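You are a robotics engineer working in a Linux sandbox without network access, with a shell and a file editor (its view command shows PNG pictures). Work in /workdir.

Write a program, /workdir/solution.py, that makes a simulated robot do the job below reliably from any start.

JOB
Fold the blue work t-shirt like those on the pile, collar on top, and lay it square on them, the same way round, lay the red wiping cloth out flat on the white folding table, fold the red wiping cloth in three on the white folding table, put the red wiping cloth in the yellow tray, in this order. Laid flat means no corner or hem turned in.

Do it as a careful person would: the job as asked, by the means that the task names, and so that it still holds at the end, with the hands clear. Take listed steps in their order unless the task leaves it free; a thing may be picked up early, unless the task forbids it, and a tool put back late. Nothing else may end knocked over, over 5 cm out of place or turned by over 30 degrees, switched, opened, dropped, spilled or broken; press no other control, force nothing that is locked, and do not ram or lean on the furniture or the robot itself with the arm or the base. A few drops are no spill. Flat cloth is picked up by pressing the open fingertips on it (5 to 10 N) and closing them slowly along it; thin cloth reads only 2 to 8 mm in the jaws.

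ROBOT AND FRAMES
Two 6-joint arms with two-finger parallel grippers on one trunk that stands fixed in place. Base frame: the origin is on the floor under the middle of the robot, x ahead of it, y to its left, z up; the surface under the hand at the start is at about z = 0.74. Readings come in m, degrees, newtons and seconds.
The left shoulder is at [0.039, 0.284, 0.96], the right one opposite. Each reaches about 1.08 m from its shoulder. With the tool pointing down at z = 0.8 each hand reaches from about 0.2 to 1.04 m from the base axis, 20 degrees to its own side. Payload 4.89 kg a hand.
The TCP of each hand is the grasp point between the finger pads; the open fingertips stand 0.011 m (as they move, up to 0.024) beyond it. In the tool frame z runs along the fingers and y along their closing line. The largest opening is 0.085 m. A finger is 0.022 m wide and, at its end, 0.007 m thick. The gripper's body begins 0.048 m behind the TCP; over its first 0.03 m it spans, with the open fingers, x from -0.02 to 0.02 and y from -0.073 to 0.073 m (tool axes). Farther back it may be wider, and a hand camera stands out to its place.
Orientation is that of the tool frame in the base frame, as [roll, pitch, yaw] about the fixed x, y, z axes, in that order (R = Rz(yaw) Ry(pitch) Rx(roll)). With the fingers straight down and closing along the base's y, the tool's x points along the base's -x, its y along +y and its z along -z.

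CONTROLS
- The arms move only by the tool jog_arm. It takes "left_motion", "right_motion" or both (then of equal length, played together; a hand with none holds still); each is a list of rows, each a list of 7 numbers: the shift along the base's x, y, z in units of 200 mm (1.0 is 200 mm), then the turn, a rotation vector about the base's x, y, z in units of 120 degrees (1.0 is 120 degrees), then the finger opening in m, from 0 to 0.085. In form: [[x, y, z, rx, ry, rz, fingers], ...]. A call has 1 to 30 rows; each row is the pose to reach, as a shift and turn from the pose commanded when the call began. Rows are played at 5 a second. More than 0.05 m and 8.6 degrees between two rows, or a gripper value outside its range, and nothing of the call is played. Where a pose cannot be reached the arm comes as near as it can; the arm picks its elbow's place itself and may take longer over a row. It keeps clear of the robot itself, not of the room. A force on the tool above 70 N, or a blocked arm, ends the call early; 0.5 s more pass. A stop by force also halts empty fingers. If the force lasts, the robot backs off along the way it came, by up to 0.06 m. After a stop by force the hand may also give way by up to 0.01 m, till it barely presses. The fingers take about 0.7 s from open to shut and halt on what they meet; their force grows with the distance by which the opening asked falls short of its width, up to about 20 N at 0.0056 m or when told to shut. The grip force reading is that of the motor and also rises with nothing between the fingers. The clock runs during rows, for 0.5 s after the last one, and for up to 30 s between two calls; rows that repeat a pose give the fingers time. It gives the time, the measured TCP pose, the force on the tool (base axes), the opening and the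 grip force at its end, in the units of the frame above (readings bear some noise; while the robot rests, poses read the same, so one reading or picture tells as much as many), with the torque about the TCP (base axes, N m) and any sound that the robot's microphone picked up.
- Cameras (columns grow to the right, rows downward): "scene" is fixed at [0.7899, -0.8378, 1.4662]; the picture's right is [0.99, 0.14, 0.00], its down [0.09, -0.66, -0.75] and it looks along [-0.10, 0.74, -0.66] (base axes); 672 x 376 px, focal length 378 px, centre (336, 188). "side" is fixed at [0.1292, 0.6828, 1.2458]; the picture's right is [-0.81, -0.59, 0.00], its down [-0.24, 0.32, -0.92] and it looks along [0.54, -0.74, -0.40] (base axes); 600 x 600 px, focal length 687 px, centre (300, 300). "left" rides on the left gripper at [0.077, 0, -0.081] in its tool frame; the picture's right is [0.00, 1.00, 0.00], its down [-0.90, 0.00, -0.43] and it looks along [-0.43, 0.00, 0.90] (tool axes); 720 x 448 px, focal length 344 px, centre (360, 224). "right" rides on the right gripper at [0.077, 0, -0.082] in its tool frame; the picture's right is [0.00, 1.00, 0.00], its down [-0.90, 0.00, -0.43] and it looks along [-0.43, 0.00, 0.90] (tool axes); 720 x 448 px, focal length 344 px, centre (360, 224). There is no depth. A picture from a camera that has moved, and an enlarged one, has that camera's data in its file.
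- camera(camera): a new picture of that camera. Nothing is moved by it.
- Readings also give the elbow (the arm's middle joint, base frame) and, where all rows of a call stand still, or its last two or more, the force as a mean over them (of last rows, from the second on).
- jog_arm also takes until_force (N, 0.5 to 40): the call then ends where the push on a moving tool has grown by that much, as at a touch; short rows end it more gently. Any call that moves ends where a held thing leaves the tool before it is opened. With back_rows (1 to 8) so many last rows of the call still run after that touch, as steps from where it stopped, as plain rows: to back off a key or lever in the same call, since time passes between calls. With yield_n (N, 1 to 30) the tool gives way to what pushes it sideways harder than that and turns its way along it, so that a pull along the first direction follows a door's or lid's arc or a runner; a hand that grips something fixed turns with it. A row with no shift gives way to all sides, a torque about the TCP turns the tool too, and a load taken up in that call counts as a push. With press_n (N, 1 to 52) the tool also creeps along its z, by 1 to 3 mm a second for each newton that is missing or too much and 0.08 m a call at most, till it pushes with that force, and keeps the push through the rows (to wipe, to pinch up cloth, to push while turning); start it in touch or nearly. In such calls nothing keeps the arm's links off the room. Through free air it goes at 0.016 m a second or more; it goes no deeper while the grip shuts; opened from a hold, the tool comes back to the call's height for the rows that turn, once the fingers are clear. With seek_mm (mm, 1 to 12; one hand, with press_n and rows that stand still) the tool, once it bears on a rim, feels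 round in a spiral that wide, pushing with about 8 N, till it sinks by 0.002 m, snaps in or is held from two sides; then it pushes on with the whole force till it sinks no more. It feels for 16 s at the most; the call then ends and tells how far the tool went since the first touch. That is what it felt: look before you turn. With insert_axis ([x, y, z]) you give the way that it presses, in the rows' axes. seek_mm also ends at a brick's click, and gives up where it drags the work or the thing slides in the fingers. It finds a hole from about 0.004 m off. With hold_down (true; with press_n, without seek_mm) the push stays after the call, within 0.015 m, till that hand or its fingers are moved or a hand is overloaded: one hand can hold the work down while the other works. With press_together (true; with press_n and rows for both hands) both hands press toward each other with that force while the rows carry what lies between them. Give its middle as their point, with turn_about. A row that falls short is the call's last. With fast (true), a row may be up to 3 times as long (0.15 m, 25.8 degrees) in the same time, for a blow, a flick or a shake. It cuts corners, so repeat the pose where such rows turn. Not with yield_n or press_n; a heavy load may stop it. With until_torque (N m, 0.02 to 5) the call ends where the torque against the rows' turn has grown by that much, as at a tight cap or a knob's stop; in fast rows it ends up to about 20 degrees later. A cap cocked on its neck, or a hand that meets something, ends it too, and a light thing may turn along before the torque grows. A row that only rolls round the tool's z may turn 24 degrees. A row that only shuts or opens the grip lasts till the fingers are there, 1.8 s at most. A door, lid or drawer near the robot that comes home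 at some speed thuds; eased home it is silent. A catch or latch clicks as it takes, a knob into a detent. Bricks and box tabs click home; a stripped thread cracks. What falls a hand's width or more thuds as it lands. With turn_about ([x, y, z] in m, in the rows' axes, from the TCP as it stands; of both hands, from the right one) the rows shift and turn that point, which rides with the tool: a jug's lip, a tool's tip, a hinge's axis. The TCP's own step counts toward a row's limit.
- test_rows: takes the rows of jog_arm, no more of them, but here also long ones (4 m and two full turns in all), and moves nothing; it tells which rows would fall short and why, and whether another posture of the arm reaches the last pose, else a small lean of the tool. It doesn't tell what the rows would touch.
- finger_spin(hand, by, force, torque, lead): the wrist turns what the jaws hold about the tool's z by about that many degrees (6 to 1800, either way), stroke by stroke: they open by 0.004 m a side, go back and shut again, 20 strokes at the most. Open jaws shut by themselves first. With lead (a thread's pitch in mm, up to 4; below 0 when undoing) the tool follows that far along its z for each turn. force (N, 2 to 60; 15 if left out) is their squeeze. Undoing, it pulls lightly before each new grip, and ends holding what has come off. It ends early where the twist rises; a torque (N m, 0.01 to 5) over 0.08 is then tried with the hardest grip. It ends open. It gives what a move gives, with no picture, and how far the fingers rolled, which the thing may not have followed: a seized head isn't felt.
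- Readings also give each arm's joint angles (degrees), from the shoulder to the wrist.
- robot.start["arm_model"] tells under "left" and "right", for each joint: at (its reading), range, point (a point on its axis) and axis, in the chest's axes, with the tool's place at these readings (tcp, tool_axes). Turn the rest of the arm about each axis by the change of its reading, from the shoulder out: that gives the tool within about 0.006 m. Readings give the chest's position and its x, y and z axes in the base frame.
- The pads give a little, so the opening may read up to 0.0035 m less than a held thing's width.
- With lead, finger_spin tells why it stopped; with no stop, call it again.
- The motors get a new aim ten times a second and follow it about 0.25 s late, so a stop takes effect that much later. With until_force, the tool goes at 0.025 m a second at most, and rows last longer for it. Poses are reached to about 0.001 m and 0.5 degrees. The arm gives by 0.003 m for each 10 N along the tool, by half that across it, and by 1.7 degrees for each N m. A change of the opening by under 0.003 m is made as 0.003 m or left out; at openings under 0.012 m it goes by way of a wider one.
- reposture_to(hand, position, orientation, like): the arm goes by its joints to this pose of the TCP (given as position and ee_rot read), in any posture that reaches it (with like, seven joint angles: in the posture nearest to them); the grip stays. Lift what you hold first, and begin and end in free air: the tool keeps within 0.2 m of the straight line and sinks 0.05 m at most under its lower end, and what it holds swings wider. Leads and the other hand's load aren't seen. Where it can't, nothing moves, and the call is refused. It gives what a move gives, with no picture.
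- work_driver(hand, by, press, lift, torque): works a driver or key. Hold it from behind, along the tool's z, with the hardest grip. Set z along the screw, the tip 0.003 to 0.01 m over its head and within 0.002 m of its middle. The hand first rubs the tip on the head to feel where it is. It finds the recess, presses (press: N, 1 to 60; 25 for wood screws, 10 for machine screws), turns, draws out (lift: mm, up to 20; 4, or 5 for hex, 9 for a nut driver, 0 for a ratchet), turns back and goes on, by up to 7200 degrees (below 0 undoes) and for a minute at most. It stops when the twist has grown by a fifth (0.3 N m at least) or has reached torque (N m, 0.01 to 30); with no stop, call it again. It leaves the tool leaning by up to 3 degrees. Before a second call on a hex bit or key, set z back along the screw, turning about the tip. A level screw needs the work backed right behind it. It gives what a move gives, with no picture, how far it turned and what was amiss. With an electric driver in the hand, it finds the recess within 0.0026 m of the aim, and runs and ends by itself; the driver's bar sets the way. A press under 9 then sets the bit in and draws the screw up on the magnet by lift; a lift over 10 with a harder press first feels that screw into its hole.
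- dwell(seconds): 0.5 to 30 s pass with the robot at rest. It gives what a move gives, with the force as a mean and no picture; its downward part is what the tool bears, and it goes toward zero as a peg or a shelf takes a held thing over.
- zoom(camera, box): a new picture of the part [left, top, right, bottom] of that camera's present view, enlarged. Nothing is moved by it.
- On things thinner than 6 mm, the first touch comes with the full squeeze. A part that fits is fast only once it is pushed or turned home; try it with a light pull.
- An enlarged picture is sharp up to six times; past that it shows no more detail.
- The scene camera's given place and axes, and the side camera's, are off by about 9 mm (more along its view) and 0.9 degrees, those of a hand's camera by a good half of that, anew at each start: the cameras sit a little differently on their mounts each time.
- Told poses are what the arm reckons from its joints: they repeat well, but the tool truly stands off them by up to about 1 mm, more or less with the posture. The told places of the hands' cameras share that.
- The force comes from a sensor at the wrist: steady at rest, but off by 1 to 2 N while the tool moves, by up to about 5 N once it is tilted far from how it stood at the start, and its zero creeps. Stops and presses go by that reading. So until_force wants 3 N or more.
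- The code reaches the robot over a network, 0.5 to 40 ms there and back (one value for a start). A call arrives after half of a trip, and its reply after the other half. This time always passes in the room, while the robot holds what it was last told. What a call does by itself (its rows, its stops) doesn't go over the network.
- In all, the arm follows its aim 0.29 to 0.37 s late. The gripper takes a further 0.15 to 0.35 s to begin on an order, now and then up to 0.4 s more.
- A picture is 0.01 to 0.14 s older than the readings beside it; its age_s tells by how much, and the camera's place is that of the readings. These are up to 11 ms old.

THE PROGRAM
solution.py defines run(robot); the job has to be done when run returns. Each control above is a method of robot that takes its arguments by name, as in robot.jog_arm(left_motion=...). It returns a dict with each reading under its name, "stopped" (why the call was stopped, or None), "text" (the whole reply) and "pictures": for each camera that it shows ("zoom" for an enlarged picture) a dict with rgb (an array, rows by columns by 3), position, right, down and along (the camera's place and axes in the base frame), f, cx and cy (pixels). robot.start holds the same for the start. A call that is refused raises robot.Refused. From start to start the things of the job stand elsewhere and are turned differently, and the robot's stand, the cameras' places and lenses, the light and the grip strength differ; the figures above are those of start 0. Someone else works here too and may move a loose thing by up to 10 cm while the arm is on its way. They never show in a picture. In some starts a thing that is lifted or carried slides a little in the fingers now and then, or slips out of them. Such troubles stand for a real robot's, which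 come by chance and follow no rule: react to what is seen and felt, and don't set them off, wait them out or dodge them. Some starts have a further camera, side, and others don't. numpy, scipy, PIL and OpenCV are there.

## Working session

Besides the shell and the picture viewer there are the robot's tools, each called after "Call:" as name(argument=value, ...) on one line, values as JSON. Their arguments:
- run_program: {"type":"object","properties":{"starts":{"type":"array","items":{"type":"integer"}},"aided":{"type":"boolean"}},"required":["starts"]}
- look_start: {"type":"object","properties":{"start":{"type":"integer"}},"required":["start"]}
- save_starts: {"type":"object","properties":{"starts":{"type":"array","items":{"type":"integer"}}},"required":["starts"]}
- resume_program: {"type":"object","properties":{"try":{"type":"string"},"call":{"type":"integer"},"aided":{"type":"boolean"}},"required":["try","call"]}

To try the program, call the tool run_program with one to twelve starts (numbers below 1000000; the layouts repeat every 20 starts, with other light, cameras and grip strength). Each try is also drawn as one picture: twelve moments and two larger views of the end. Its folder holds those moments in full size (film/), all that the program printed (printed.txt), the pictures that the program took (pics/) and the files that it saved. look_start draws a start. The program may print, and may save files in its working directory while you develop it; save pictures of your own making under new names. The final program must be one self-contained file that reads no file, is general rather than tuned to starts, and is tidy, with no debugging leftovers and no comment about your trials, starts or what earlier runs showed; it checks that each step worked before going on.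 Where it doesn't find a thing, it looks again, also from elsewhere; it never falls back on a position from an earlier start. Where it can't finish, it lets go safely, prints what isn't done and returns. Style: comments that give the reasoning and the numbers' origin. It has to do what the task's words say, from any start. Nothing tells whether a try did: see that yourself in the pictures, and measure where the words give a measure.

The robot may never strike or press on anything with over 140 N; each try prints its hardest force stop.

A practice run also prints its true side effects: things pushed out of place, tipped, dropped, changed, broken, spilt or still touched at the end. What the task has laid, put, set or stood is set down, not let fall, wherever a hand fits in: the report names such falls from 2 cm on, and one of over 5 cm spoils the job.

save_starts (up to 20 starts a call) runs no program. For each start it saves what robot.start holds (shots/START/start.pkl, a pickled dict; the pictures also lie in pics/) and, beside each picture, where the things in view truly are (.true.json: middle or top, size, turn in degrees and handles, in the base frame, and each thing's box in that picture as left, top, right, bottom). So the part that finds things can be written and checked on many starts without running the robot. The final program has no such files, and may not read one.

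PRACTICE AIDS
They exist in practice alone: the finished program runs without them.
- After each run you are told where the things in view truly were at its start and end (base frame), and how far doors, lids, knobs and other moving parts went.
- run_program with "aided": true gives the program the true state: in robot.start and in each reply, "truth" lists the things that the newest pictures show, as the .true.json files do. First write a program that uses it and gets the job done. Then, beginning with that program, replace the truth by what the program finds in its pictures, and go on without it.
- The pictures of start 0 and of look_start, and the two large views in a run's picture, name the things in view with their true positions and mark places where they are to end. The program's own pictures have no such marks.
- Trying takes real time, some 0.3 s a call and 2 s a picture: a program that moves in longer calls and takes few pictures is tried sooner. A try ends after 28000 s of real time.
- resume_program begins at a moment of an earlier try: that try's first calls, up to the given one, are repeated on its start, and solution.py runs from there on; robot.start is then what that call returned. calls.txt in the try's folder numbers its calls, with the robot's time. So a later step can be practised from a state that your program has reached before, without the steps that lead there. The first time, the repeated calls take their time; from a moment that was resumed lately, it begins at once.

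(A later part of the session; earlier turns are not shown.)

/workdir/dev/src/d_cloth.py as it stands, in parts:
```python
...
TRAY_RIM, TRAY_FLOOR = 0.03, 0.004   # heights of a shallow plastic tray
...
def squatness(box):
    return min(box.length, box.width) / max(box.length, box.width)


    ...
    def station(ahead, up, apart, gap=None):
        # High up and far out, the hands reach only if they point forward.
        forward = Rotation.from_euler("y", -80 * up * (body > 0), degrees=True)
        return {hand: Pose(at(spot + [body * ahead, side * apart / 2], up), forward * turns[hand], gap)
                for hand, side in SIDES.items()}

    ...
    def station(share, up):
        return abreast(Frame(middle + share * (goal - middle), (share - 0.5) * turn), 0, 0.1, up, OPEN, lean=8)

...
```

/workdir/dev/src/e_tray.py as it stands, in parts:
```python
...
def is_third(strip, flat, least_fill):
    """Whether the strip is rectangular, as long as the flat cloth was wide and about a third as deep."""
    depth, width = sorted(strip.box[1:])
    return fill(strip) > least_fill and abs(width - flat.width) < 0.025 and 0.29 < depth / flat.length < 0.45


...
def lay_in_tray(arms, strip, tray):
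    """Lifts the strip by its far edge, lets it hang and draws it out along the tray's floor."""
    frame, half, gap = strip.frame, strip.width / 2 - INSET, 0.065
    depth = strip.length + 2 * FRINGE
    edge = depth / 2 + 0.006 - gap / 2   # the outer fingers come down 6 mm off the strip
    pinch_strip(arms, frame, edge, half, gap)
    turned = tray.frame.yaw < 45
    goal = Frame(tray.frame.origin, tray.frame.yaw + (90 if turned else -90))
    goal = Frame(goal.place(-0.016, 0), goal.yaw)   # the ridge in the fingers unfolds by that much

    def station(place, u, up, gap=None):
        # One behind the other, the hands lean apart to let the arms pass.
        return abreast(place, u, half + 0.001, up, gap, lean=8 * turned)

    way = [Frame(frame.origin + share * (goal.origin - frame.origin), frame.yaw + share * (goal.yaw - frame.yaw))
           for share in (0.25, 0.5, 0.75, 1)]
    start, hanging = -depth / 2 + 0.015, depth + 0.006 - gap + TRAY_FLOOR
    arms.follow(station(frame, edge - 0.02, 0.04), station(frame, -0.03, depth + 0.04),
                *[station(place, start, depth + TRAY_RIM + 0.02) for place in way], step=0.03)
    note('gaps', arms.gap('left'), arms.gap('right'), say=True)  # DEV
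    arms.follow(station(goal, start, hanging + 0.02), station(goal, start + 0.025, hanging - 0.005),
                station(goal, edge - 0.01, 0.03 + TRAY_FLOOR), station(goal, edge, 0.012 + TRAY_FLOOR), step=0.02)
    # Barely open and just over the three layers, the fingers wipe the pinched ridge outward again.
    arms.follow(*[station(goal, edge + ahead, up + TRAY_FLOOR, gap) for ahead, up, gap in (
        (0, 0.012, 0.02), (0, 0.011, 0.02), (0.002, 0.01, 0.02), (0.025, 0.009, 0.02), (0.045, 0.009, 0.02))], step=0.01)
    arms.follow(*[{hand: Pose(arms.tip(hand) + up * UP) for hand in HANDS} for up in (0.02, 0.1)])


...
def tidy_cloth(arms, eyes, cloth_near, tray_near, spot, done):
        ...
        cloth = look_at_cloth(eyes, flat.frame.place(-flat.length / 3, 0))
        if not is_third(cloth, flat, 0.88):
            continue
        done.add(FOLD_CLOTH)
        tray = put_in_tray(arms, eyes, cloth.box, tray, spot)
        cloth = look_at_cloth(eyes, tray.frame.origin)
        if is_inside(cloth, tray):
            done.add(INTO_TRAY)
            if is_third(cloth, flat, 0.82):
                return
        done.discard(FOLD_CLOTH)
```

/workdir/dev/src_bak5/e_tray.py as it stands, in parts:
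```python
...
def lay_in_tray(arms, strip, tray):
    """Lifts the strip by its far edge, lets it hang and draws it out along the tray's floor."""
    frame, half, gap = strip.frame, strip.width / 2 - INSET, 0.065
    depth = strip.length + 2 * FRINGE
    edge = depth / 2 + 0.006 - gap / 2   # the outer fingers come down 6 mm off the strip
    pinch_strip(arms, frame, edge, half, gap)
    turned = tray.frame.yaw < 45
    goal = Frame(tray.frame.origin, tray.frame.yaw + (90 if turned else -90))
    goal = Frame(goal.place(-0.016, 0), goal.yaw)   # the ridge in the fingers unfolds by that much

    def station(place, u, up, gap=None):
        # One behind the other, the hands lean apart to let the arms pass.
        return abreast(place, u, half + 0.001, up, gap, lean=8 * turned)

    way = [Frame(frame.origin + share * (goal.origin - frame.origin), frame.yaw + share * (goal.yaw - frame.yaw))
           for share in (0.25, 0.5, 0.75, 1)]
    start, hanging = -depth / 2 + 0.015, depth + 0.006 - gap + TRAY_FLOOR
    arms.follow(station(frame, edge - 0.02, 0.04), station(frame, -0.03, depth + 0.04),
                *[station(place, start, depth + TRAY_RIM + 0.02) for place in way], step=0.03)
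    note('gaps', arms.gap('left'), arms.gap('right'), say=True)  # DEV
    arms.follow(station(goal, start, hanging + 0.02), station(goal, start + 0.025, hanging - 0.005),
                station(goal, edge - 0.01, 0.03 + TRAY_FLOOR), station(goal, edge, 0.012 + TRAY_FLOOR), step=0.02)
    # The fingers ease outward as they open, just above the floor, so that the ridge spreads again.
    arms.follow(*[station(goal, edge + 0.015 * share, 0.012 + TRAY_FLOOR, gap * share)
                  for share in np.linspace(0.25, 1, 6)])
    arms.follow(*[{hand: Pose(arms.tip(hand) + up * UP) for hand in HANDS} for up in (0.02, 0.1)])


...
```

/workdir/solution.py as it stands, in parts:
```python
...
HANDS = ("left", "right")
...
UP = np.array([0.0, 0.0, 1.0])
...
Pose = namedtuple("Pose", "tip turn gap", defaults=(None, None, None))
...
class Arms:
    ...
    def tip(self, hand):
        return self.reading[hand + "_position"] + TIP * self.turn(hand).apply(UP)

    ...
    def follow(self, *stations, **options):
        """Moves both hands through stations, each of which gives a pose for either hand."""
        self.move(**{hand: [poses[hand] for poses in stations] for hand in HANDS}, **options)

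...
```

```bash
cd /workdir/dev; cat src/c_shirt.py
```

```text
# ---------------------------------------------------------------------------- the shirt

FRINGE = 0.003      # a colour's outline falls about a pixel and half a cell inside the true edge
PILE_RIM = 0.03     # height of the pile's outline; seen from above, 1 cm of error is 2 % in size
STACK_RIM = 0.05    # and with the new shirt on it
# Both hands can serve a pile that is this far ahead and no farther left: the right arm reaches over
# its far edge, and at its near edge the left hand stays clear of its own shoulder.
PILE_X, PILE_Y = 0.515, 0.38
RIGHT_REST = Pose(np.array([0.38, -0.28, TABLE + 0.25]), tool(), OPEN)


def survey(eyes, height):
    """Six views of the table, three from each camera, turned so that the mounts' errors show."""
    views = []
    for yaw, left, right in ((0, (0.48, 0.30), (0.48, -0.25)),
                             (80, (0.62, 0.45), (0.62, -0.08)),
                             (155, (0.74, 0.22), (0.72, -0.28))):
        views += eyes.look(left=eyes.viewpoint(left, height, -yaw, -15), right=eyes.viewpoint(right, height, yaw, -15))
    eyes.arms.move(left=eyes.viewpoint((0.6, 0.4), 0.56, -90), right=eyes.viewpoint((0.5, -0.25), 0.45, 60))
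    return views


def find_pile(eyes, views, shirt=None, rim=PILE_RIM):
    """The pile's rectangle; `shirt` is a footprint to leave out."""
    whole, prints = garments(eyes, views, rim)
    if shirt is not None:
        whole &= ~shirt
    for patch in patches(opened(whole, 0.015), 0.05):
        box = fit_box(patch)
        if box.length < 0.5 and any(patch[cell_of(middle)] for middle in prints):
            return Box(box.frame, box.length + 2 * FRINGE, box.width + 2 * FRINGE)
    return None


def look_at_pile(eyes, near, shirt=None, rim=PILE_RIM):
    for aside in (0, 0.05):
        views = eyes.look(left=eyes.viewpoint(near + [0, aside], 0.6, -90, -13))
        pile = find_pile(eyes, views, shirt, rim)
        if pile:
            note('pile', pile.frame.origin, pile.frame.yaw, pile.length, pile.width)  # DEV
            return pile
    raise Unfinished("the pile can't be seen")


class Outline:
    """A shirt that lies along the frame's u axis, measured from its footprint."""

    def __init__(self, mask, frame):
        self.mask, self.frame = mask, frame
        self.u, self.v = frame.local(MAP[mask])
        self.hem = np.percentile(self.u, 0.5) - FRINGE
        self.top = self.u.max()

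    def edge(self, side, u):
        """v of the left (side 1) or right (side -1) edge at u."""
        return side * (np.max(side * self.v[abs(self.u - u) < 0.01]) + FRINGE)

    def ends(self, v):
        """u of the hem and of the shoulder on the lengthwise line at v."""
        line = self.u[abs(self.v - v) < 0.006]
        return line.min() - FRINGE, line.max() + FRINGE


def look_at_shirt(eyes, shirt, pile):
    """The shirt as it lies now; the frame's middle line runs through its print."""
    u, v = pile.frame.local(MAP)
    beside_pile = (abs(u) > pile.length / 2 + 0.015) | (abs(v) > pile.width / 2 + 0.015)
    for aside in (0.03, -0.07, 0.13):
        middle = shirt.frame.place((shirt.hem + shirt.top) / 2, aside)
        views = eyes.look(left=eyes.viewpoint(middle, 0.56, -90, -13), right=RIGHT_REST)[:1]
        whole, prints = garments(eyes, views, 0.004)
        for mask, middle in product(patches(opened(whole & beside_pile, 0.006), 0.1), prints):
            if mask[cell_of(middle)]:
                now = Outline(mask, Frame(middle, shirt.frame.yaw))
                note('shirt', middle, 'hem', now.hem, 'top', now.top, 'edges', np.array([[now.edge(s, now.hem + k) for k in (0.03, 0.15, 0.3, 0.45, 0.55, 0.62)] for s in (-1, 1)]), say=True)  # DEV
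                return now
    raise Unfinished("the t-shirt can't be seen with its print on top")


def tuck_side(arms, shirt, side, near_v, far_v, draw=0.0):
    """Folds one side under, along the line from near_v at the hem to far_v at the shoulder.

    Both ends of the line are pinched, raised inward at 45 degrees till the flap hangs free, and
    brought back the same way: the flap is laid down first and the body on it, so the print stays on
    top and the shirt never has to be turned over. Then the shirt is drawn outward by `draw`.
    """
    frame = shirt.frame
    near = at(frame.place(shirt.ends(near_v)[0] + 0.03, near_v), 0.005)
    far = at(frame.place(shirt.ends(far_v)[1] - 0.04, far_v), 0.005)
    along, outward = np.r_[frame.u, 0], side * np.r_[frame.v, 0]

    # The hands lean apart along the line and roll apart across it, so that the arms pass each other.
    def far_turn(roll):
        return tool(frame.yaw, 30, roll)

    def near_turn(roll):
        return tool(frame.yaw, -30, roll)

    def station(far_in, far_up, far_roll, near_in, near_up, near_roll):
        a, b = far - far_in * outward + far_up * UP, near - near_in * outward + near_up * UP
        across = (a - b) - ((a - b) @ along) * along
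        spare = np.sqrt((np.linalg.norm(far - near) + 0.004) ** 2 - across @ across) - (a - b) @ along
        return Pose(a + spare / 2 * along, far_turn(far_roll)), Pose(b - spare / 2 * along, near_turn(near_roll))

    left, right = touching(far, far_turn(0), 0.05), touching(near, near_turn(0), 0.05)
    arms.move(left=[left._replace(tip=far + [-0.15, 0.05, 0.3]), Pose(), left._replace(tip=left.tip + 0.03 * UP)],
              right=[right._replace(tip=near + [0, -0.08, 0.06]), right._replace(tip=right.tip + 0.02 * UP), Pose()])
    arms.pinch(left=left, right=right)
    far[2], near[2] = arms.tip("left")[2], arms.tip("right")[2]
    # The flap is 0.23 m wide at the sleeve and 0.11 m at the hem.
    way = [station(0.02, 0.04, -10, 0.015, 0.03, 20),
           station(0.08, 0.10, -25, 0.06, 0.07, 45),
           station(0.21, 0.23, -30, 0.14, 0.15, 45),
           station(0.08, 0.10, -30, 0.07, 0.075, 45 if side < 0 else 25)]
    last_rolls = (-10, 25) if side < 0 else (-25, 0)
    way.append(station(0.02, 0.02, last_rolls[0], 0.02, 0.02, last_rolls[1]))
    # Leaning forward, the far hand reaches 1.02 m from its shoulder's axis.
    while draw > 0 and np.linalg.norm((far + (draw - 0.02) * outward)[:2] - SHOULDERS["left"]) > 1.02:
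        draw -= 0.005
    if draw > 0.005:
        way.append(station(0.02 - draw, 0.02, last_rolls[0], 0.02 - draw, 0.02, last_rolls[1]))
    arms.move(step=0.04, left=[pair[0] for pair in way], right=[pair[1] for pair in way])
    far, near = arms.tip("left"), arms.tip("right")
    loose = [Pose(gap=0.035)] * 2
    arms.move(left=loose + [Pose(far + 0.02 * outward - 0.04 * along + 0.08 * UP), Pose(far + [-0.1, 0.03, 0.2])],
              right=loose + [Pose(near + 0.01 * outward + 0.035 * UP), Pose(near + [0, -0.15, 0.1])])


def fold_side(arms, eyes, shirt, pile, side, near_v, far_v, draw):
    """Tucks one side under, again if its sleeve still sticks out. Returns the shirt as it lies then."""
    for _ in range(3):
        try:
            tuck_side(arms, shirt, side, near_v, far_v, draw)
        except Interrupted as trouble:
            note('trouble', trouble, say=True)  # DEV
            arms.let_go()
        shirt = look_at_shirt(eyes, shirt, pile)
        if (side * shirt.v).max() < side * near_v + 0.04:   # unfolded, the sleeve stands out by 0.22 m
            return shirt
    raise Unfinished("a side of the t-shirt doesn't stay folded under")


def draw_pile(arms, eyes, pile, goal, shirt):
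    """Slides the pile to `goal` with the open fingertips pressed on it. Returns it and its height."""
    height = None
    for _ in range(4):
        shift = goal - pile.frame.origin
        if height and abs(shift[0]) < 0.02 and -0.015 < shift[1] < 0.03:
            break
        over = touching(at(pile.frame.origin + 0.1 * shift, (height or 0.05) + 0.012), tool(-90), OPEN)
        arms.move(left=[over._replace(tip=over.tip + 0.06 * UP), over])
        arms.move(feel=dict(until_force=5), left=Pose(over.tip - 0.05 * UP))
        # Pressed with 12 N the pile holds to the fingertips better than to the table.
        arms.move(feel=dict(press_n=12), left=[Pose()] * 3)
        height = arms.tip("left")[2] - touching(at(goal, 0), tool(-90), OPEN).tip[2] + 0.002
        note('height', height)  # DEV
        arms.move(step=0.02, feel=dict(press_n=12), left=[Pose(arms.tip("left") + np.r_[shift, 0]), Pose()])
        arms.move(left=Pose(arms.tip("left") + 0.04 * UP))
        pile = look_at_pile(eyes, goal, grown(shirt.mask, 0.004))
    return pile, height


def lay_on_pile(arms, strip, pile, height):
    """Lifts the strip by its middle, so that it hangs doubled, and lays it on the pile toward the robot."""
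    frame = strip.frame
    fold = strip.top - pile.length - 0.002
    middle = (strip.edge(1, fold) + strip.edge(-1, fold)) / 2
    spread = (strip.edge(1, fold) - strip.edge(-1, fold)) / 2 - 0.071
    grips = {"left": touching(at(frame.place(fold, middle + spread), 0.009), tool(frame.yaw - 90, 15), 0.06),
             "right": touching(at(frame.place(fold, middle - spread), 0.009), tool(frame.yaw + 90, 30), 0.06)}
    arms.move(**{hand: [pose._replace(tip=pose.tip + 0.12 * UP), pose._replace(tip=pose.tip + 0.03 * UP)]
                 for hand, pose in grips.items()})
    arms.pinch(**grips)
    sides = {hand: frame.local(arms.tip(hand)[:2])[1] - middle for hand in HANDS}

    def station(base, u, v, up, roll):
        # The right hand points forward as it rises: only so does its arm reach that far.
        return (Pose(at(base.place(u, v + sides["left"] + 0.002), up), tool(base.yaw - 90, 15)),
                Pose(at(base.place(u, v + sides["right"] - 0.002), up), tool(base.yaw + 90, 30 + roll / 6, -roll)))

    far = pile.length / 2 + 0.012
    ahead = min(0.2, 0.76 - frame.place(fold, 0)[0])
    way = [station(frame, fold + 0.01, middle, 0.04, 0),
           station(frame, fold + ahead, middle, 0.37, 45),
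           station(frame, fold + ahead, middle, height + pile.length + 0.02, 55),
           station(pile.frame, far, 0, height + pile.length + 0.02, 68)]
    arms.move(step=0.04, left=[pair[0] for pair in way], right=[pair[1] for pair in way])
    arms.robot.camera(camera='side') if 'side' in arms.robot.start['pictures'] else 0  # DEV
    way = [station(pile.frame, far, 0, height + pile.length - 0.005, 68),
           station(pile.frame, far - 0.04, 0, height + pile.length - 0.055, 60),
           station(pile.frame, far - 0.2, 0, height + pile.length - 0.2, 27),
           station(pile.frame, -pile.length / 2 + 0.022, 0, height + 0.022, 0)]
    arms.move(step=0.04, left=[pair[0] for pair in way], right=[pair[1] for pair in way])
    back = np.r_[-0.015 * pile.frame.u, 0.08]
    arms.move(**{hand: [Pose(gap=0.035)] * 2 + [Pose(arms.tip(hand) + 0.005 * UP), Pose(arms.tip(hand) + back)]
                 for hand in HANDS})
    arms.move(right=RIGHT_REST, left=Pose(arms.tip("left") + [0.1, 0, 0.1]))


def sticks_out(stack, pile):
    """How far the outline of the `stack` stands out over that of the `pile` it was before."""
    u, v = pile.frame.local(stack.frame.origin)
    return max(abs(u) + (stack.length - pile.length) / 2, abs(v) + (stack.width - pile.width) / 2)


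def push_pile(arms, pile, yaw, distance):
    """Pushes the pile along the heading `yaw` with the open fingertips against its foot."""
    ahead = heading(yaw)
    reach = abs(ahead @ pile.frame.u) * pile.length / 2 + abs(ahead @ pile.frame.v) * pile.width / 2
    # Leaning 15 degrees, the fingers touch only the bottom shirt, and the camera stands over the pile.
    turn = tool(yaw % 360 - 180, -15)
    start = touching(at(pile.frame.origin - (reach + 0.045) * ahead, 0.005), turn, OPEN)
    end = start.tip + np.r_[(distance + 0.045 - 0.011) * ahead, 0]   # 0.011: half a finger's width
    arms.move(left=[start._replace(tip=start.tip + 0.12 * UP), start])
    arms.move(step=0.02, left=Pose(end))
    arms.move(left=[Pose(end - np.r_[0.025 * ahead, 0]), Pose(end + np.r_[-0.04 * ahead, 0.12])])


def return_pile(arms, eyes, pile, stack, home):
    """Pushes the pile back to the frame `home`; `stack` is its outline with the new shirt on it."""
    for _ in range(3):
        start = pile.frame.origin
        for yaw in (home.yaw + 180, home.yaw + 90):
            distance = (home.origin - pile.frame.origin) @ heading(yaw)
            if distance > 0.015:
                push_pile(arms, pile, yaw, distance)
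                pile = pile._replace(frame=Frame(pile.frame.origin + distance * heading(yaw), home.yaw))
        before, stack = stack, look_at_pile(eyes, pile.frame.origin, rim=STACK_RIM)
        pile = pile._replace(frame=Frame(start + stack.frame.origin - before.frame.origin, home.yaw))
        note('home', home.origin, home.yaw, 'now', pile.frame.origin, pile.frame.yaw, say=True)  # DEV
        if np.linalg.norm(pile.frame.origin - home.origin) < 0.025:
            return
    print("The pile isn't quite back in its place.")


def find_shirt_and_pile(eyes):
    """Surveys the table and finds the cameras' errors on the spread shirt. Returns it, the pile and the views."""
    for height in (0.56, 0.52):
        views = survey(eyes, height)
        found = find_flat_shirt(eyes, views)
        if found:
            others = opened(garments(eyes, views, 0.002)[0] & ~grown(found[0], 0.01), 0.02)
            eyes.calibrate(views, grown(found[0], 0.03) & ~grown(others, 0.04))
            found = find_flat_shirt(eyes, views)
        pile = found and find_pile(eyes, views, found[0])
        if pile:
            return Outline(*found), look_at_pile(eyes, pile.frame.origin, grown(found[0], 0.004)), views
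    raise Unfinished("the spread t-shirt and its pile can't be seen")


def fold_shirt(arms, eyes, shirt, pile):
    """Folds the shirt to the pile's size and lays it on the pile. Tells whether it lies square there."""
    note('shirt', shirt.frame.origin, shirt.frame.yaw, shirt.hem, shirt.top, 'pile', pile.frame.origin, pile.frame.yaw, pile.length, pile.width, say=True)  # DEV
    half = pile.width / 2 - 0.001
    # The first fold also draws the shirt to the right, so that the pile finds room within both hands' reach.
    draw = np.clip(shirt.frame.origin[1] + 2 * half + 0.05 - PILE_Y, 0.03, 0.12)
    # The few mm on the pinch lines make up for how far each end of a fold rolls as it is set down.
    shirt = fold_side(arms, eyes, shirt, pile, -1, -half + 0.005, -half + 0.0095, draw)
    shirt = fold_side(arms, eyes, shirt, pile, 1, half, half - 0.005, 0.02)
    pile = look_at_pile(eyes, pile.frame.origin, grown(shirt.mask, 0.004))
    home = pile.frame
    for tries_left in (2, 1, 0):
        beside = MAP[shirt.mask & (abs(MAP_X - PILE_X) < pile.length / 2), 1].max() + half + 0.02
        pile, height = draw_pile(arms, eyes, pile, np.array([max(PILE_X, home.origin[0]), beside]), shirt)
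        try:
            lay_on_pile(arms, shirt, pile, height)
            break
        except Interrupted as trouble:
            note('trouble', trouble, say=True)  # DEV
            arms.let_go()
            length, shirt = shirt.top - shirt.hem, look_at_shirt(eyes, shirt, pile)
            if not tries_left or shirt.top - shirt.hem < length - 0.03:
                raise Unfinished("the t-shirt doesn't stay in the fingers") from None
    note('before', pile.frame.origin, pile.frame.yaw, pile.length, pile.width, say=True)  # DEV
    stack = look_at_pile(eyes, pile.frame.origin, rim=STACK_RIM)
    note('after', stack.frame.origin, stack.frame.yaw, stack.length, stack.width, say=True)  # DEV
    eyes.look(right=Pose(at(pile.frame.origin + [-0.02, -0.33], 0.11), tool(90, 45), OPEN)) if P.get('side') else 0  # DEV
    arms.move(right=RIGHT_REST) if P.get('side') else 0  # DEV
    if P.get('stop'): return  # DEV
    square = sticks_out(stack, pile) < 0.025
    note('square', sticks_out(stack, pile), say=True)  # DEV
    return_pile(arms, eyes, pile, stack, home)
    return square
```

```bash
cd /workdir/dev; cat src/d_cloth.py; cat e15.py; cat e3.py
```

```text
# ---------------------------------------------------------------------------- the wiping cloth

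# A pointed place on an outline, `run` along it: `inward` halves its angle, `doubt` is 0 for a clean right angle.
Corner = namedtuple("Corner", "point run inward doubt")
# `blocked` marks the cells near the tray and the pile.
Cloth = namedtuple("Cloth", "mask box girth corners blocked")
NIP = 0.06          # the opening from which a corner is pinched
INSET = 0.04        # a grip this far along the hem leaves the corner's tip free, so it isn't creased
LIGHTLY = dict(press_n=4, insert_axis=[0, 0, -1])   # enough for the fingertips to take spread cloth along
FULL_AREA = 0.0765  # the outline of the cloth, 0.295 by 0.26 m, when it is spread out
TRAY_RIM, TRAY_FLOOR = 0.03, 0.004   # heights of a shallow plastic tray


def outline_of(eyes, view, colour, height):
    """The outline of the picture's largest patch of this colour, as points 1 mm apart on the table."""
    contours, _ = cv2.findContours(view.colour[colour].astype(np.uint8), cv2.RETR_EXTERNAL, cv2.CHAIN_APPROX_NONE)
    if not contours:
        return None
    pixels = ndimage.gaussian_filter1d(max(contours, key=cv2.contourArea)[:, 0].astype(float), 1, axis=0, mode="wrap")
    points = view.points(np.r_[pixels, pixels[:1]], height, eyes.error[view.hand])[:, :2]
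    run = np.r_[0, np.cumsum(np.linalg.norm(np.diff(points, axis=0), axis=1))]
    return np.column_stack([np.interp(np.arange(0, run[-1], 0.001), run, column) for column in points.T])


def corners_of(outline):
    """The outline's pointed places, those most like a corner of the cloth first.

    A corner has two straight sides at a right angle; where a fold sticks out, it is rounded.
    The sides are tried close to the point and, for a corner whose very tip is turned in, farther off.
    """
    corners = []
    for near, far in ((4, 26), (22, 60)):   # mm along the outline
        reach = (near + far) // 2
        sharp = (bearing((np.roll(outline, reach, axis=0) - outline).T)
                 - bearing((np.roll(outline, -reach, axis=0) - outline).T)) % 360
        for k in np.flatnonzero((sharp == ndimage.minimum_filter1d(sharp, 31, mode="wrap")) & (sharp < 135)):
            middles, directions, bend = [], [], 0
            for way in (1, -1):
                side = outline[(k + way * np.arange(near, far)) % len(outline)]
                middles.append(side.mean(axis=0))
                _, spread, axes = np.linalg.svd(side - middles[-1])
                directions.append(axes[0] * np.sign(axes[0] @ (side[-1] - side[0])))
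                bend += spread[1] / np.sqrt(len(side))
            angle = (bearing(directions[1]) - bearing(directions[0])) % 360
            apex = middles[0] + directions[0] * np.linalg.lstsq(np.transpose(directions), middles[1] - middles[0])[0][0]
            missing = np.linalg.norm(apex - outline[k])
            # Straight sides stray by about 0.3 mm in the picture, those of a fold by 1 mm and more.
            doubt = bend / 0.0005 + abs(angle - 90) / 12 + max(missing - 0.003, 0) / 0.008
            corners.append(Corner(apex if missing < 0.022 else outline[k], k / 1000,
                                  heading(bearing(directions[0]) + angle / 2), doubt))
    corners.sort(key=lambda corner: corner.doubt)
    return [corner for k, corner in enumerate(corners)
            if all(np.linalg.norm(corner.point - better.point) > 0.025 for better in corners[:k])]


def hem_toward(corner, point):
    """Which hem of the corner runs toward the point, 1 left or -1 right of `inward`, and by how many degrees it misses."""
    off = wrapped(bearing(point - corner.point) - bearing(corner.inward))
    return np.sign(off), abs(abs(off) - 45)


def best_hem(cloth, near):
    """The two corners, the left one first, that a hem most likely joins; None if there are none.

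    A fold along a hem looks like a hem, so long ones are preferred, and those `near` where a true one was laid.
    """
    pairs = []
    for left, right in combinations(sorted(cloth.corners, key=lambda corner: -corner.point[1]), 2):
        (way, miss), (back, miss_back) = hem_toward(left, right.point), hem_toward(right, left.point)
        length, run = np.linalg.norm(left.point - right.point), abs(left.run - right.run)
        detour = min(run, cloth.girth - run) / length - 1
        doubt = left.doubt + right.doubt + (miss + miss_back) / 15 + detour / 0.15
        # The arms pass each other only if the hem lies more across than along the robot's view.
        usable = (left.point[1] - right.point[1] > 0.7 * length
                  and reaches("left", left.point) and reaches("right", right.point))
        if way != back and length > 0.18 and doubt < 10 and usable:
            away = np.linalg.norm((left.point + right.point) / 2 - near)
            pairs.append((doubt + away / 0.06 - length / 0.04, (left, right), doubt))
    note('pairs', *['%.1f/%.1f' % (p[2], p[0]) for p in pairs])  # DEV
    return min(pairs, key=lambda pair: pair[0])[1] if pairs else None


def look_at_cloth(eyes, near):
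    mask, view = eyes.find("red", near, 0.003, "the wiping cloth")
    box = fit_box(mask, 0, 45)
    outline = outline_of(eyes, view, "red", 0.003)
    things = eyes.chart([view], "yellow", TRAY_RIM)[0] | eyes.chart([view], "blue", PILE_RIM)[0]
    blocked = grown(opened(things, 0.01), 0.035)
    corners = [corner for corner in corners_of(outline) if not blocked[cell_of(corner.point)]]
    note('cloth', box.frame.origin, 'area %.4f' % area(mask), 'box', box.frame.yaw, box.length, box.width, 'fill', area(mask) / box.length / box.width, 'shade 0', 'corners', *['%.1f' % c.doubt for c in corners[:5]], say=True)  # DEV
    return Cloth(mask, box, len(outline) / 1000, corners, blocked)


def fill(cloth):
    """The share of its rectangle that the cloth covers."""
    return area(cloth.mask) / (cloth.box.length * cloth.box.width)


def squatness(box):
    return min(box.length, box.width) / max(box.length, box.width)


def reaches(hand, point):
    """Whether the hand, pointing down, gets to this place on the table with some room to move."""
    return 0.3 < np.linalg.norm(point - SHOULDERS[hand]) < 0.885


def rest(hand, spot):
    """A pose beside the work at `spot`, out of the other hand's way and view."""
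    return Pose(at([0.5, spot[1] + 0.34 * SIDES[hand]], 0.25), tool(-45 * SIDES[hand]), OPEN)


def abreast(frame, u, half, up, gap=None, tilt=0.0, lean=0.0):
    """Both hands on the cross line at u, `half` to either side of the axis, closing along u.

    With `gap` the open fingertips are at the height `up`. With `tilt` the hands lean toward +u,
    the fingertips trailing; with `lean` they lean apart.
    """
    swing = Rotation.from_rotvec(tilt * np.r_[frame.v, 0], degrees=True)
    poses = {hand: Pose(at(frame.place(u, side * half), up), swing * tool(frame.yaw - 90, side * lean))
             for hand, side in SIDES.items()}
    return poses if gap is None else {hand: touching(pose.tip, pose.turn, gap) for hand, pose in poses.items()}


def corner_grip(hand, corner, hem, lean=15, inset=INSET):
    """The pose that pinches a corner across one of its hems: 1 is the hem to the left of `inward`.

    The outer finger stands just off the hem, so that only the hem's edge is gathered.
    """
    along = Frame(corner.point, bearing(corner.inward) + 45 * hem)
    turn = tool(along.yaw, lean)
    if abs(wrist_yaw(hand, turn)) > 140:
        turn = tool(along.yaw + 180, -lean)
    return touching(at(along.place(inset, -hem * (NIP / 2 - 0.003)), 0.007), turn, NIP)


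def drop_corners(arms, *hands):
    arms.move(**{hand: [Pose(gap=NIP)] * 4 + [Pose(arms.tip(hand) + 0.02 * UP), Pose(arms.tip(hand) + 0.1 * UP)]
                 for hand in hands})


def fetch(arms, cloth, spot):
    """Lifts the cloth with one hand from wherever it lies, the tray included, and lays it trailing at `spot`."""
    point = MAP.reshape(-1, 2)[np.argmax(ndimage.distance_transform_edt(cloth.mask))]
    hand, other = ("right", "left") if point[1] < spot[1] + 0.1 else HANDS
    arms.move(**{other: rest(other, spot + [0, 0.1 * SIDES[other]])})
    grip = touching(at(point, 0.03), tool(), NIP)
    arms.pinch_from_above(**{hand: grip})
    arms.move(**{hand: [Pose(grip.tip + 0.08 * UP), Pose(at((point + spot) / 2 - [0.05, 0], 0.27)),
                        Pose(at(spot - [0, 0.1], 0.25)), Pose(at(spot + [0, 0.03], 0.02))]})
    drop_corners(arms, hand)


def draw_out(arms, eyes, corner, spot, hang):
    """Draws the cloth out by one corner, so that a second one trails beside it, and takes that too.

    With `hang` the cloth is first lifted till it hangs free, which opens what a pull leaves folded.
    Returns what lay_out needs to know of the hold.
    """
    arms.move(right=rest("right", np.minimum(spot, corner.point)))
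    grip = corner_grip("left", corner, 1, 0, 0.03)
    arms.pinch_from_above(left=grip)
    goal = spot + [0, 0.14]
    if hang:
        way = [Pose(at(0.8 * corner.point + 0.2 * goal, 0.15)), Pose(at(goal - [0, 0.33], 0.3), tool(-45, 15)),
               Pose(at(goal - [0, 0.08], 0.04), tool(-45))]
    else:
        way = [Pose(grip.tip + np.r_[-0.03 * corner.inward, 0.04]), Pose(at(goal - [0, 0.02], 0.04), tool(-45))]
    # In the end the hand leans to the left, out of the other one's view.
    arms.move(left=way + [Pose(at(goal, 0.04), tool(0, 0, -25) * tool().inv() * tool(-45))])
    missed = []
    for _ in range(2):
        others = [other for other in look_at_cloth(eyes, goal - [0, 0.2]).corners
                  if np.linalg.norm(other.point - goal) > 0.12 and reaches("right", other.point)]
        if not others:
            break
        # The cloth trails as a fan. The two next corners lie on its sides, the opposite one inside it.
        fan = [bearing(goal - other.point) for other in others]
        second = others[np.argmin([other.doubt + min(ray - min(fan), max(fan) - ray) / 3
                                   + sum(9 * (np.linalg.norm(other.point - point) < 0.03) for point in missed)
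                                   for other, ray in zip(others, fan)])]
        body = hem_toward(second, goal)[0]
        try:
            arms.pinch_from_above(right=corner_grip("right", second, body, 15, 0.03))
            return body, tool(-90 if body < 0 else 0)
        except Interrupted:
            missed.append(second.point)
            drop_corners(arms, "right")
    raise Interrupted("no second corner could be taken")


def take_hem(arms, left, right):
    """Pinches the two corners of a hem. Returns what lay_out needs to know of the hold."""
    body = hem_toward(right, left.point)[0]
    inset = np.clip((np.linalg.norm(left.point - right.point) - 0.16) / 2, 0.02, INSET)   # 0.16: room for both hands
    arms.pinch_from_above(left=corner_grip("left", left, -body, inset=inset),
                          right=corner_grip("right", right, body, inset=inset))
    return body, tool(-90, 15)


def lay_out(arms, spot, body, left_turn, slack, wipe=True):
    """Lifts the cloth by the two corners held and lays it out round `spot`.

    `body` is 1 if the cloth is to trail beyond the hands, -1 if before them. A hem that may be
    `slack` is first drawn taut.
    """
    apart = max(np.linalg.norm((arms.tip("left") - arms.tip("right"))[:2]) + 0.003, 0.14)
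    turns = {"left": left_turn, "right": tool(90, 15)}

    def station(ahead, up, apart, gap=None):
        # High up and far out, the hands reach only if they point forward.
        forward = Rotation.from_euler("y", -80 * up * (body > 0), degrees=True)
        return {hand: Pose(at(spot + [body * ahead, side * apart / 2], up), forward * turns[hand], gap)
                for hand, side in SIDES.items()}

    # The cloth is about 0.3 m square: at 0.31 m it hangs clear of the table.
    arms.follow({hand: Pose(arms.tip(hand) + 0.1 * UP) for hand in HANDS}, station(0.17, 0.31, apart))
    if slack and abs(arms.reading["left_wrist_force"][1] - arms.reading["right_wrist_force"][1]) < 5:
        arms.follow(station(0.17, 0.31, 0.4), step=0.004, feel=dict(until_force=4))
        apart = arms.tip("left")[1] - arms.tip("right")[1] - 0.006   # 0.006: what the arms ran on after the stop
    note('apart', apart, 'body', body, say=True)  # DEV
    arms.follow(*[station(ahead, up, apart)
                  for ahead, up in ((0.17, 0.3), (0.15, 0.23), (-0.13, 0.04), (-0.16, 0.035), (-0.155, 0.01))], step=0.04)
    # Barely open and just over the table, the fingers wipe the pinched ridge out over the hem.
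    if wipe:
        arms.follow(*[station(ahead, up, apart, gap) for ahead, up, gap in (
            (-0.155, 0.006, 0.014), (-0.157, 0.004, 0.014), (-0.157, 0.004, 0.014), (-0.18, 0.004, 0.02),
            (-0.215, 0.003, 0.04))], step=0.01)
    drop_corners(arms, *HANDS)


def smooth_out(arms, eyes, cloth, yaw, spot):
    """Slides the cloth along a heading by fingertips on its leading edge: what is turned under behind rolls out."""
    note('smooth', say=True)  # DEV
    frame = Frame(MAP[cloth.mask].mean(axis=0), yaw)
    u, v = frame.local(MAP[cloth.mask])
    start = frame.place(min(u[abs(v - finger) < 0.005].max(initial=0) for finger in (0.04, -0.04)) - 0.02, 0)
    # A fold rolls out in twice its width.
    shifts = [length * frame.u for length in (0.12, 0.08, 0.04)]
    shift = next((shift for shift in shifts if not cloth.blocked[cell_of(MAP[cloth.mask] + shift)].any()), None)
    if shift is None:
        return cloth
    hand, other = sorted(HANDS, key=lambda hand: np.linalg.norm(start + shift - SHOULDERS[hand]))
    turn = min((tool(frame.yaw + back) for back in (0, 180)), key=lambda turn: abs(wrist_yaw(hand, turn)))
    grip = touching(at(start, 0.006), turn, OPEN)
    arms.move(**{other: rest(other, spot), hand: [Pose()] * (hand == "left") + from_above(grip)})
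    arms.move(step=0.025, **{hand: grip})
    arms.move(feel=LIGHTLY, **{hand: SETTLE})
    arms.move(step=0.02, feel=LIGHTLY, **{hand: Pose(arms.tip(hand) + np.r_[shift, 0])})
    arms.move(**{hand: [Pose(arms.tip(hand) + up * UP) for up in (0.02, 0.1)] + [rest(hand, spot)] * (hand == "left")})
    return look_at_cloth(eyes, frame.origin + shift)


def brush_corners(arms, eyes, cloth, end, spot):
    """Strokes the shut fingertips outward over the far (end 1) or near (-1) corners: tips turned up open."""
    box, strokes = cloth.box, {}
    for hand, side in SIDES.items():
        corner = box.frame.place(end * box.length / 2, side * box.width / 2)
        out = Frame(corner, box.frame.yaw + bearing((end, side)))
        if cloth.blocked[cell_of(out.place(0.04, 0))]:
            return cloth
        turn = tool((out.yaw + 90) % 180 - 90)
        # At 3 mm the tips graze one layer and catch a second one.
        strokes[hand] = [Pose(at(out.place(along, 0), up), turn, 0.0)
                         for along, up in ((-0.07, 0.09), (-0.07, 0.03), (-0.07, 0.003), (0.04, 0.003), (0.04, 0.1))]
    note('brush', end, say=True)  # DEV
    for part, step in ((slice(2), ROW_STEP), (slice(2, 4), 0.015), (slice(4, 5), ROW_STEP)):
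        arms.move(step, **{hand: stroke[part] for hand, stroke in strokes.items()})
    arms.move(left=rest("left", spot))
    return look_at_cloth(eyes, box.frame.origin)


def slide_round(arms, eyes, cloth, turn, goal):
    """Turns the spread cloth by `turn` degrees and brings it to `goal`, with both hands' fingertips laid on it."""
    middle = MAP[cloth.mask].mean(axis=0)
    note('round', turn, say=True)  # DEV

    def station(share, up):
        return abreast(Frame(middle + share * (goal - middle), (share - 0.5) * turn), 0, 0.1, up, OPEN, lean=8)

    grips = station(0, 0.006)
    arms.move(**{hand: from_above(grip) for hand, grip in grips.items()})
    arms.move(step=0.025, **grips)
    arms.move(feel=LIGHTLY, left=SETTLE, right=SETTLE)
    up = 0.006 + np.mean([arms.tip(hand)[2] - grips[hand].tip[2] for hand in HANDS])
    arms.follow(*[station(share, up) for share in np.linspace(0, 1, 16)[1:]], step=0.025, feel=LIGHTLY)
    arms.follow(*[{hand: Pose(arms.tip(hand) + up * UP) for hand in HANDS} for up in (0.02, 0.1)])
    arms.move(left=rest("left", goal))
    return look_at_cloth(eyes, goal)


def openness(cloth):
    return area(cloth.mask) / FULL_AREA


def bad_corners(cloth, doubt=2.4):
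    """The corners of the cloth's rectangle, as signs of u and v, at which no clean corner shows."""
    box = cloth.box
    clean = [corner.point for corner in cloth.corners if corner.doubt < doubt]
    return [(u, v) for u in (1, -1) for v in (1, -1) if not any(
        np.linalg.norm(point - box.frame.place(u * box.length / 2, v * box.width / 2)) < 0.015 for point in clean)]


def is_flat(cloth, strict=True):
    """Whether the cloth shows its full area, with a clean corner in all four corners of its rectangle.

    A hem turned in takes 6 % of the area and more; the camera measures it to about 2 %.
    """
    least, doubt = (0.975, 2.4) if strict else (0.96, 3.0)
    return openness(cloth) > least and fill(cloth) > 0.955 and not bad_corners(cloth, doubt)


def has_lengthwise_fold(cloth):
    """Whether the cloth has its whole length ahead but is too narrow: either end hem holds the fold then."""
    return fill(cloth) > 0.7 and cloth.box.length > 0.275 and cloth.box.width < 0.25


def touch_up(arms, eyes, cloth, spot, yaws, brush):
    """Smooths a laid cloth along its own axes till it is flat; with `brush`, tips left over are brushed."""
    for yaw in yaws:
        if openness(cloth) < 0.65:   # still doubled: only another lay helps
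            return cloth
        cloth = smooth_out(arms, eyes, cloth, cloth.box.frame.yaw + yaw, spot)
        if is_flat(cloth):
            return cloth
    for end in (1, -1):
        if brush and openness(cloth) > 0.95 and any(u == end for u, _ in bad_corners(cloth)):
            cloth = brush_corners(arms, eyes, cloth, end, spot)
    return cloth


def flatten_cloth(arms, eyes, cloth, spot):
    """Lays the cloth out again and again till it is flat. Returns it as it lies in the end."""
    trailing, shares, remedies = 0, [], cycle(("flip", "turn"))
    for number in range(16):
        if number >= P.get("rounds", 99): break  # DEV
        if is_flat(cloth, strict=number <= 8):
            break
        folded, remedy = openness(cloth) < 0.7, None
        # Two lays, one from either end, have brought nothing: folds are caught in the grips, or creased.
        if (len(shares) > 2 and shares[-1] < shares[-3] + 0.02
                or folded and len(shares) > 1 and abs(shares[-1] - shares[-2]) < 0.01):
            remedy, shares = "hang" if folded else next(remedies), []
        elif has_lengthwise_fold(cloth) or not folded and not best_hem(cloth, spot):
            remedy = "turn"
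        note('remedy', remedy) if remedy else 0  # DEV
        try:
            if remedy == "turn":   # so that the side hems are taken next
                cloth = slide_round(arms, eyes, cloth, np.copysign(90, cloth.box.frame.yaw) - cloth.box.frame.yaw, spot)
                trailing = 0
            # The hem that trailed in the last lay is the next to be taken, so that every corner gets its turn.
            pair = None if remedy == "hang" else best_hem(cloth, cloth.box.frame.origin + [0.14 * trailing, 0])
            corners = [corner for corner in cloth.corners[:3] if reaches("left", corner.point)]
            if pair or corners:
                trailing, turn = take_hem(arms, *pair) if pair else draw_out(arms, eyes, corners[0], spot, number > 0)
                # Trailing the other way, the cloth comes to lie on its other face, with the creases on top.
                flipped = bool(remedy == "flip" and pair)
                trailing *= -1 if flipped else 1
                lay_out(arms, spot, trailing, turn, slack=openness(cloth) < 0.9, wipe=not flipped)
                arms.move(left=rest("left", spot))
                cloth = look_at_cloth(eyes, spot - [0.03 * trailing, 0])
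                yaws = [90 - 90 * trailing] * (not flipped) + [90, -90]
                cloth = touch_up(arms, eyes, cloth, spot, yaws, brush=number > 0)
                shares.append(openness(cloth))
                continue
            fetch(arms, cloth, spot)
        except Interrupted as trouble:
            note('trouble', trouble, say=True)  # DEV
            arms.let_go()
            shares.append(openness(cloth))
        arms.move(left=rest("left", spot))
        cloth = look_at_cloth(eyes, spot)
    return cloth


def square_up(arms, eyes, cloth, spot):
    """Slides the flat cloth to `spot` with its long sides pointing ahead, so that it is folded across them."""
    for _ in range(3):
        box = cloth.box
        turn = -box.frame.yaw + np.copysign(90, box.frame.yaw) * (box.length < box.width)
        if abs(turn) < 5 and np.linalg.norm(box.frame.origin - spot) < 0.035:
            break
        cloth = slide_round(arms, eyes, cloth, turn, spot)
    return cloth

P.update(rounds=9, redo=0)

@guarded
def run(arms, eyes):
    load_errors(eyes)
    tx,ty=shove(arms)
    spot = np.array([max(0.55,tx-0.067), np.clip(0,ty-0.15,ty+0.05)])
    done = set()
    P.update(rounds=8, redo=0)
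    tidy_cloth(arms, eyes, np.array([tx-0.12, ty-0.37]), np.array([tx+0.16, ty-0.53]), spot, done)
    print(len(done))
```

```bash
cd /workdir/dev; python3 - <<'E'
p='src/e_tray.py'; s=open(p).read()
old=s[s.index("    # Barely open and just over the three layers"):s.index("    arms.follow(*[{hand: Pose(arms.tip(hand) + up * UP) for hand in HANDS} for up in (0.02, 0.1)])\n\n\ndef is_inside")]
new='''    # The fingers ease outward as they open, just above the floor, so that the ridge spreads again.
    arms.follow(*[station(goal, edge + 0.015 * share, 0.012 + TRAY_FLOOR, gap * share)
                  for share in np.linspace(0.25, 1, 6)])
'''
s=s.replace(old,new).replace("is_third(cloth, flat, 0.82)","is_third(cloth, flat, 0.78)")
open(p,'w').write(s)
p='src/d_cloth.py'; s=open(p).read()
s=s.replace('''def squatness(box):
    return min(box.length, box.width) / max(box.length, box.width)


''','')
open(p,'w').write(s)
E
grep -n squatness src/*.py *.py | head; cp -r src src_bak6; python3 build.py e15.py; tail -5 /workdir/solution.py; cat meas.py | head -40; cat cl.py; cat zp.py
```

```text
sol.py:857:def squatness(box):
            import traceback; print(' | '.join('%s:%d' % (x.name, x.lineno) for x in traceback.extract_tb(e.__traceback__)[1:]), repr(e))
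        note('errors', repr({h: list(map(float, e.round(5))) for h, e in eyes.error.items()}))
    return run

P.update(rounds=9, redo=0)
import sys,glob,re; sys.path.insert(0,'/workdir/dev')
from oview import *
for d in sys.argv[1:]:
    L=open(d+'/log.txt').read()
    m=re.findall(r'before \[ *([-\d.]+) +([-\d.]+) *\] ([-\d.]+)',L)
    if not m: continue
    b=list(map(float,m[-1])); best=None
    for f in sorted(glob.glob(d+'/pics/*left.png')):
        if np.hypot(*(load(f)['position'][:2]-b[:2]))<0.006: best=f
    im=crop(best,b[0],b[1],0.787,0.24,0.001).astype(float)+6; im[:20]=200
    M=np.log(im[...,0]/im[...,2]); bg=np.median(M[22:60]); M=(M-bg)>0.25
    from scipy import ndimage
    lab,n=ndimage.label(ndimage.binary_opening(M,iterations=2)); M=ndimage.binary_fill_holes(lab==np.argmax(np.bincount(lab.ravel())[1:])+1)
    i,j=np.nonzero(M); x=0.24-i*0.001; y=0.24-j*0.001; c,s=np.cos(np.radians(b[2])),np.sin(np.radians(b[2])); u=x*c+y*s; v=-x*s+y*c
    us=(-0.16,-0.1,0,0.07,0.12)
    e=[(v[abs(u-k)<0.008].max()*1000,v[abs(u-k)<0.008].min()*1000) for k in us]
    st=re.findall(r'edges \[\[(.*?)\]\s*\[(.*?)\]\]',L,re.S)[-1]; w=np.array(st[1].split(),float)-np.array(st[0].split(),float)
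    g=re.findall(r"gap ([\d.]+) r .* gap ([\d.]+) \{'press_n': 7",L)[2]
    var=re.findall(r"variant (\d)?.*?'spread': ([\d.]+)",L)
    print(d[5:],var[0] if var else '','strip',(w*1000).round().astype(int)[[0,1,2,3,5]],'gaps',*g,'| L',*['%d'%a for a,_ in e],'R',*['%d'%-a for _,a in e],'u %d %d'%(u.min()*1000,u.max()*1000))
import sys,re,itertools
import numpy as np
def dent(c):
    "per-corner displacement (mm) inward from a 0.297 x 0.264 rectangle fitted on the best three"
    c=np.array(c)[:,:2]; m=c.mean(0); c=c[np.argsort(np.arctan2(*(c-m).T[::-1]))]
    best=None
    for a,b in ((0.2975,0.2625),(0.2625,0.2975)):
        r=np.array([[-a,-b],[a,-b],[a,b],[-a,b]])/2
        for idx in itertools.combinations(range(4),3):
            idx=list(idx); p=c[idx]-c[idx].mean(0); q=r[idx]-r[idx].mean(0)
            t=np.arctan2((q[:,0]*p[:,1]-q[:,1]*p[:,0]).sum(),(q*p).sum()); R=np.array([[np.cos(t),-np.sin(t)],[np.sin(t),np.cos(t)]])
            d=np.linalg.norm((r-r[idx].mean(0))@R.T+c[idx].mean(0)-c,axis=1)
            if best is None or d.sum()<best.sum(): best=d
    return round(1000*best.max())
for d in sys.argv[1:]:
    out=[]; op=''; dn=''
    for l in open(d+'/log.txt'):
        if 'TRUTH red' in l:
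            op=re.findall(r'lies_open ([\d.]+)',l); op=op[0] if op else ''
            dn=dent(eval(re.findall(r'own_corners (\[\[.*?\]\])',l)[0]))
        m=re.match(r'cloth .*area 0\.0(\d+) box \S+ (\S+) (\S+) fill (\S+) shade (\S+) corners ?(.*)',l)
        if m:
            c=m[6].split(); out.append('%s'%m[1]+(('c%s'%c[3] if len(c)>3 else 'c-') if int(m[1])>725 else '')+('f%d'%round(100*float(m[4])) if 200<int(m[1])<300 and max(float(m[2]),float(m[3]))>0.25 else '')+('(%s)'%dn if op and int(m[1])>725 else ''))
        elif l.startswith('apart'): out.append('L'+('+' if l.split()[3][0]!='-' else '-')+l.split()[1][2:4])
        elif l.startswith('smooth'): out.append('S')
        elif l.startswith('remedy'): out.append('<'+l.split()[1]+'>')
        elif l.startswith('brush'): out.append('B'+l.split()[1])
        elif l.startswith('round'): out.append('R%d'%float(l.split()[1]))
        elif l.startswith('variant'): out.append('v'+l.split()[1])
        elif l.startswith('trouble'): out.append('!'+('slip' if 'left the tool' in l else 'empty' if 'empty' in l else re.sub(r'stopped in row \d+','',l[8:]).strip()[:32])+'!')
        elif l.startswith('gaps'): out.append('g'+'/'.join(str(round(1000*float(x))) for x in l.split()[1:]))
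    print(d.split('/')[-1][4:],*out)
import glob,re,sys
import numpy as np
def parse(l):
    m=re.findall(r'([lr]) \[([^\]]*)\] err \S+ F \[([^\]]*)\] gap (\S+)',l)
    return {h:(np.array(p.split(),float),np.array(f.split(','),float),float(g)) for h,p,f,g in m}
for d in sorted(sum((glob.glob('/workdir/runs/%s_*'%a) for a in sys.argv[1:]),[])):
    try: L=open(d+'/log.txt').read().splitlines()
    except: continue
    for i,l in enumerate(L):
        if "'press_n': 7" in l and ' l [' in l and ' r [' in l:
            a,b=parse(L[i-1]),parse(l)
            if len(a)==2 and abs(a['l'][2]-0.05)<0.002 and abs(a['l'][0][0]-a['r'][0][0])<0.1:
                nxt=[x for x in L[i:] if x.startswith('cloth')]
                print(d[-12:],'dur %.1f'%(float(l.split()[0])-float(L[i-1].split()[0])),'z',a['l'][0][2],a['r'][0][2],'->',b['l'][0][2],b['r'][0][2],'F',a['l'][1][2],a['r'][1][2],'->',b['l'][1][2],b['r'][1][2],'gaps',b['l'][2],b['r'][2],' '.join(nxt[0].split()[3:12]) if nxt else '')
```

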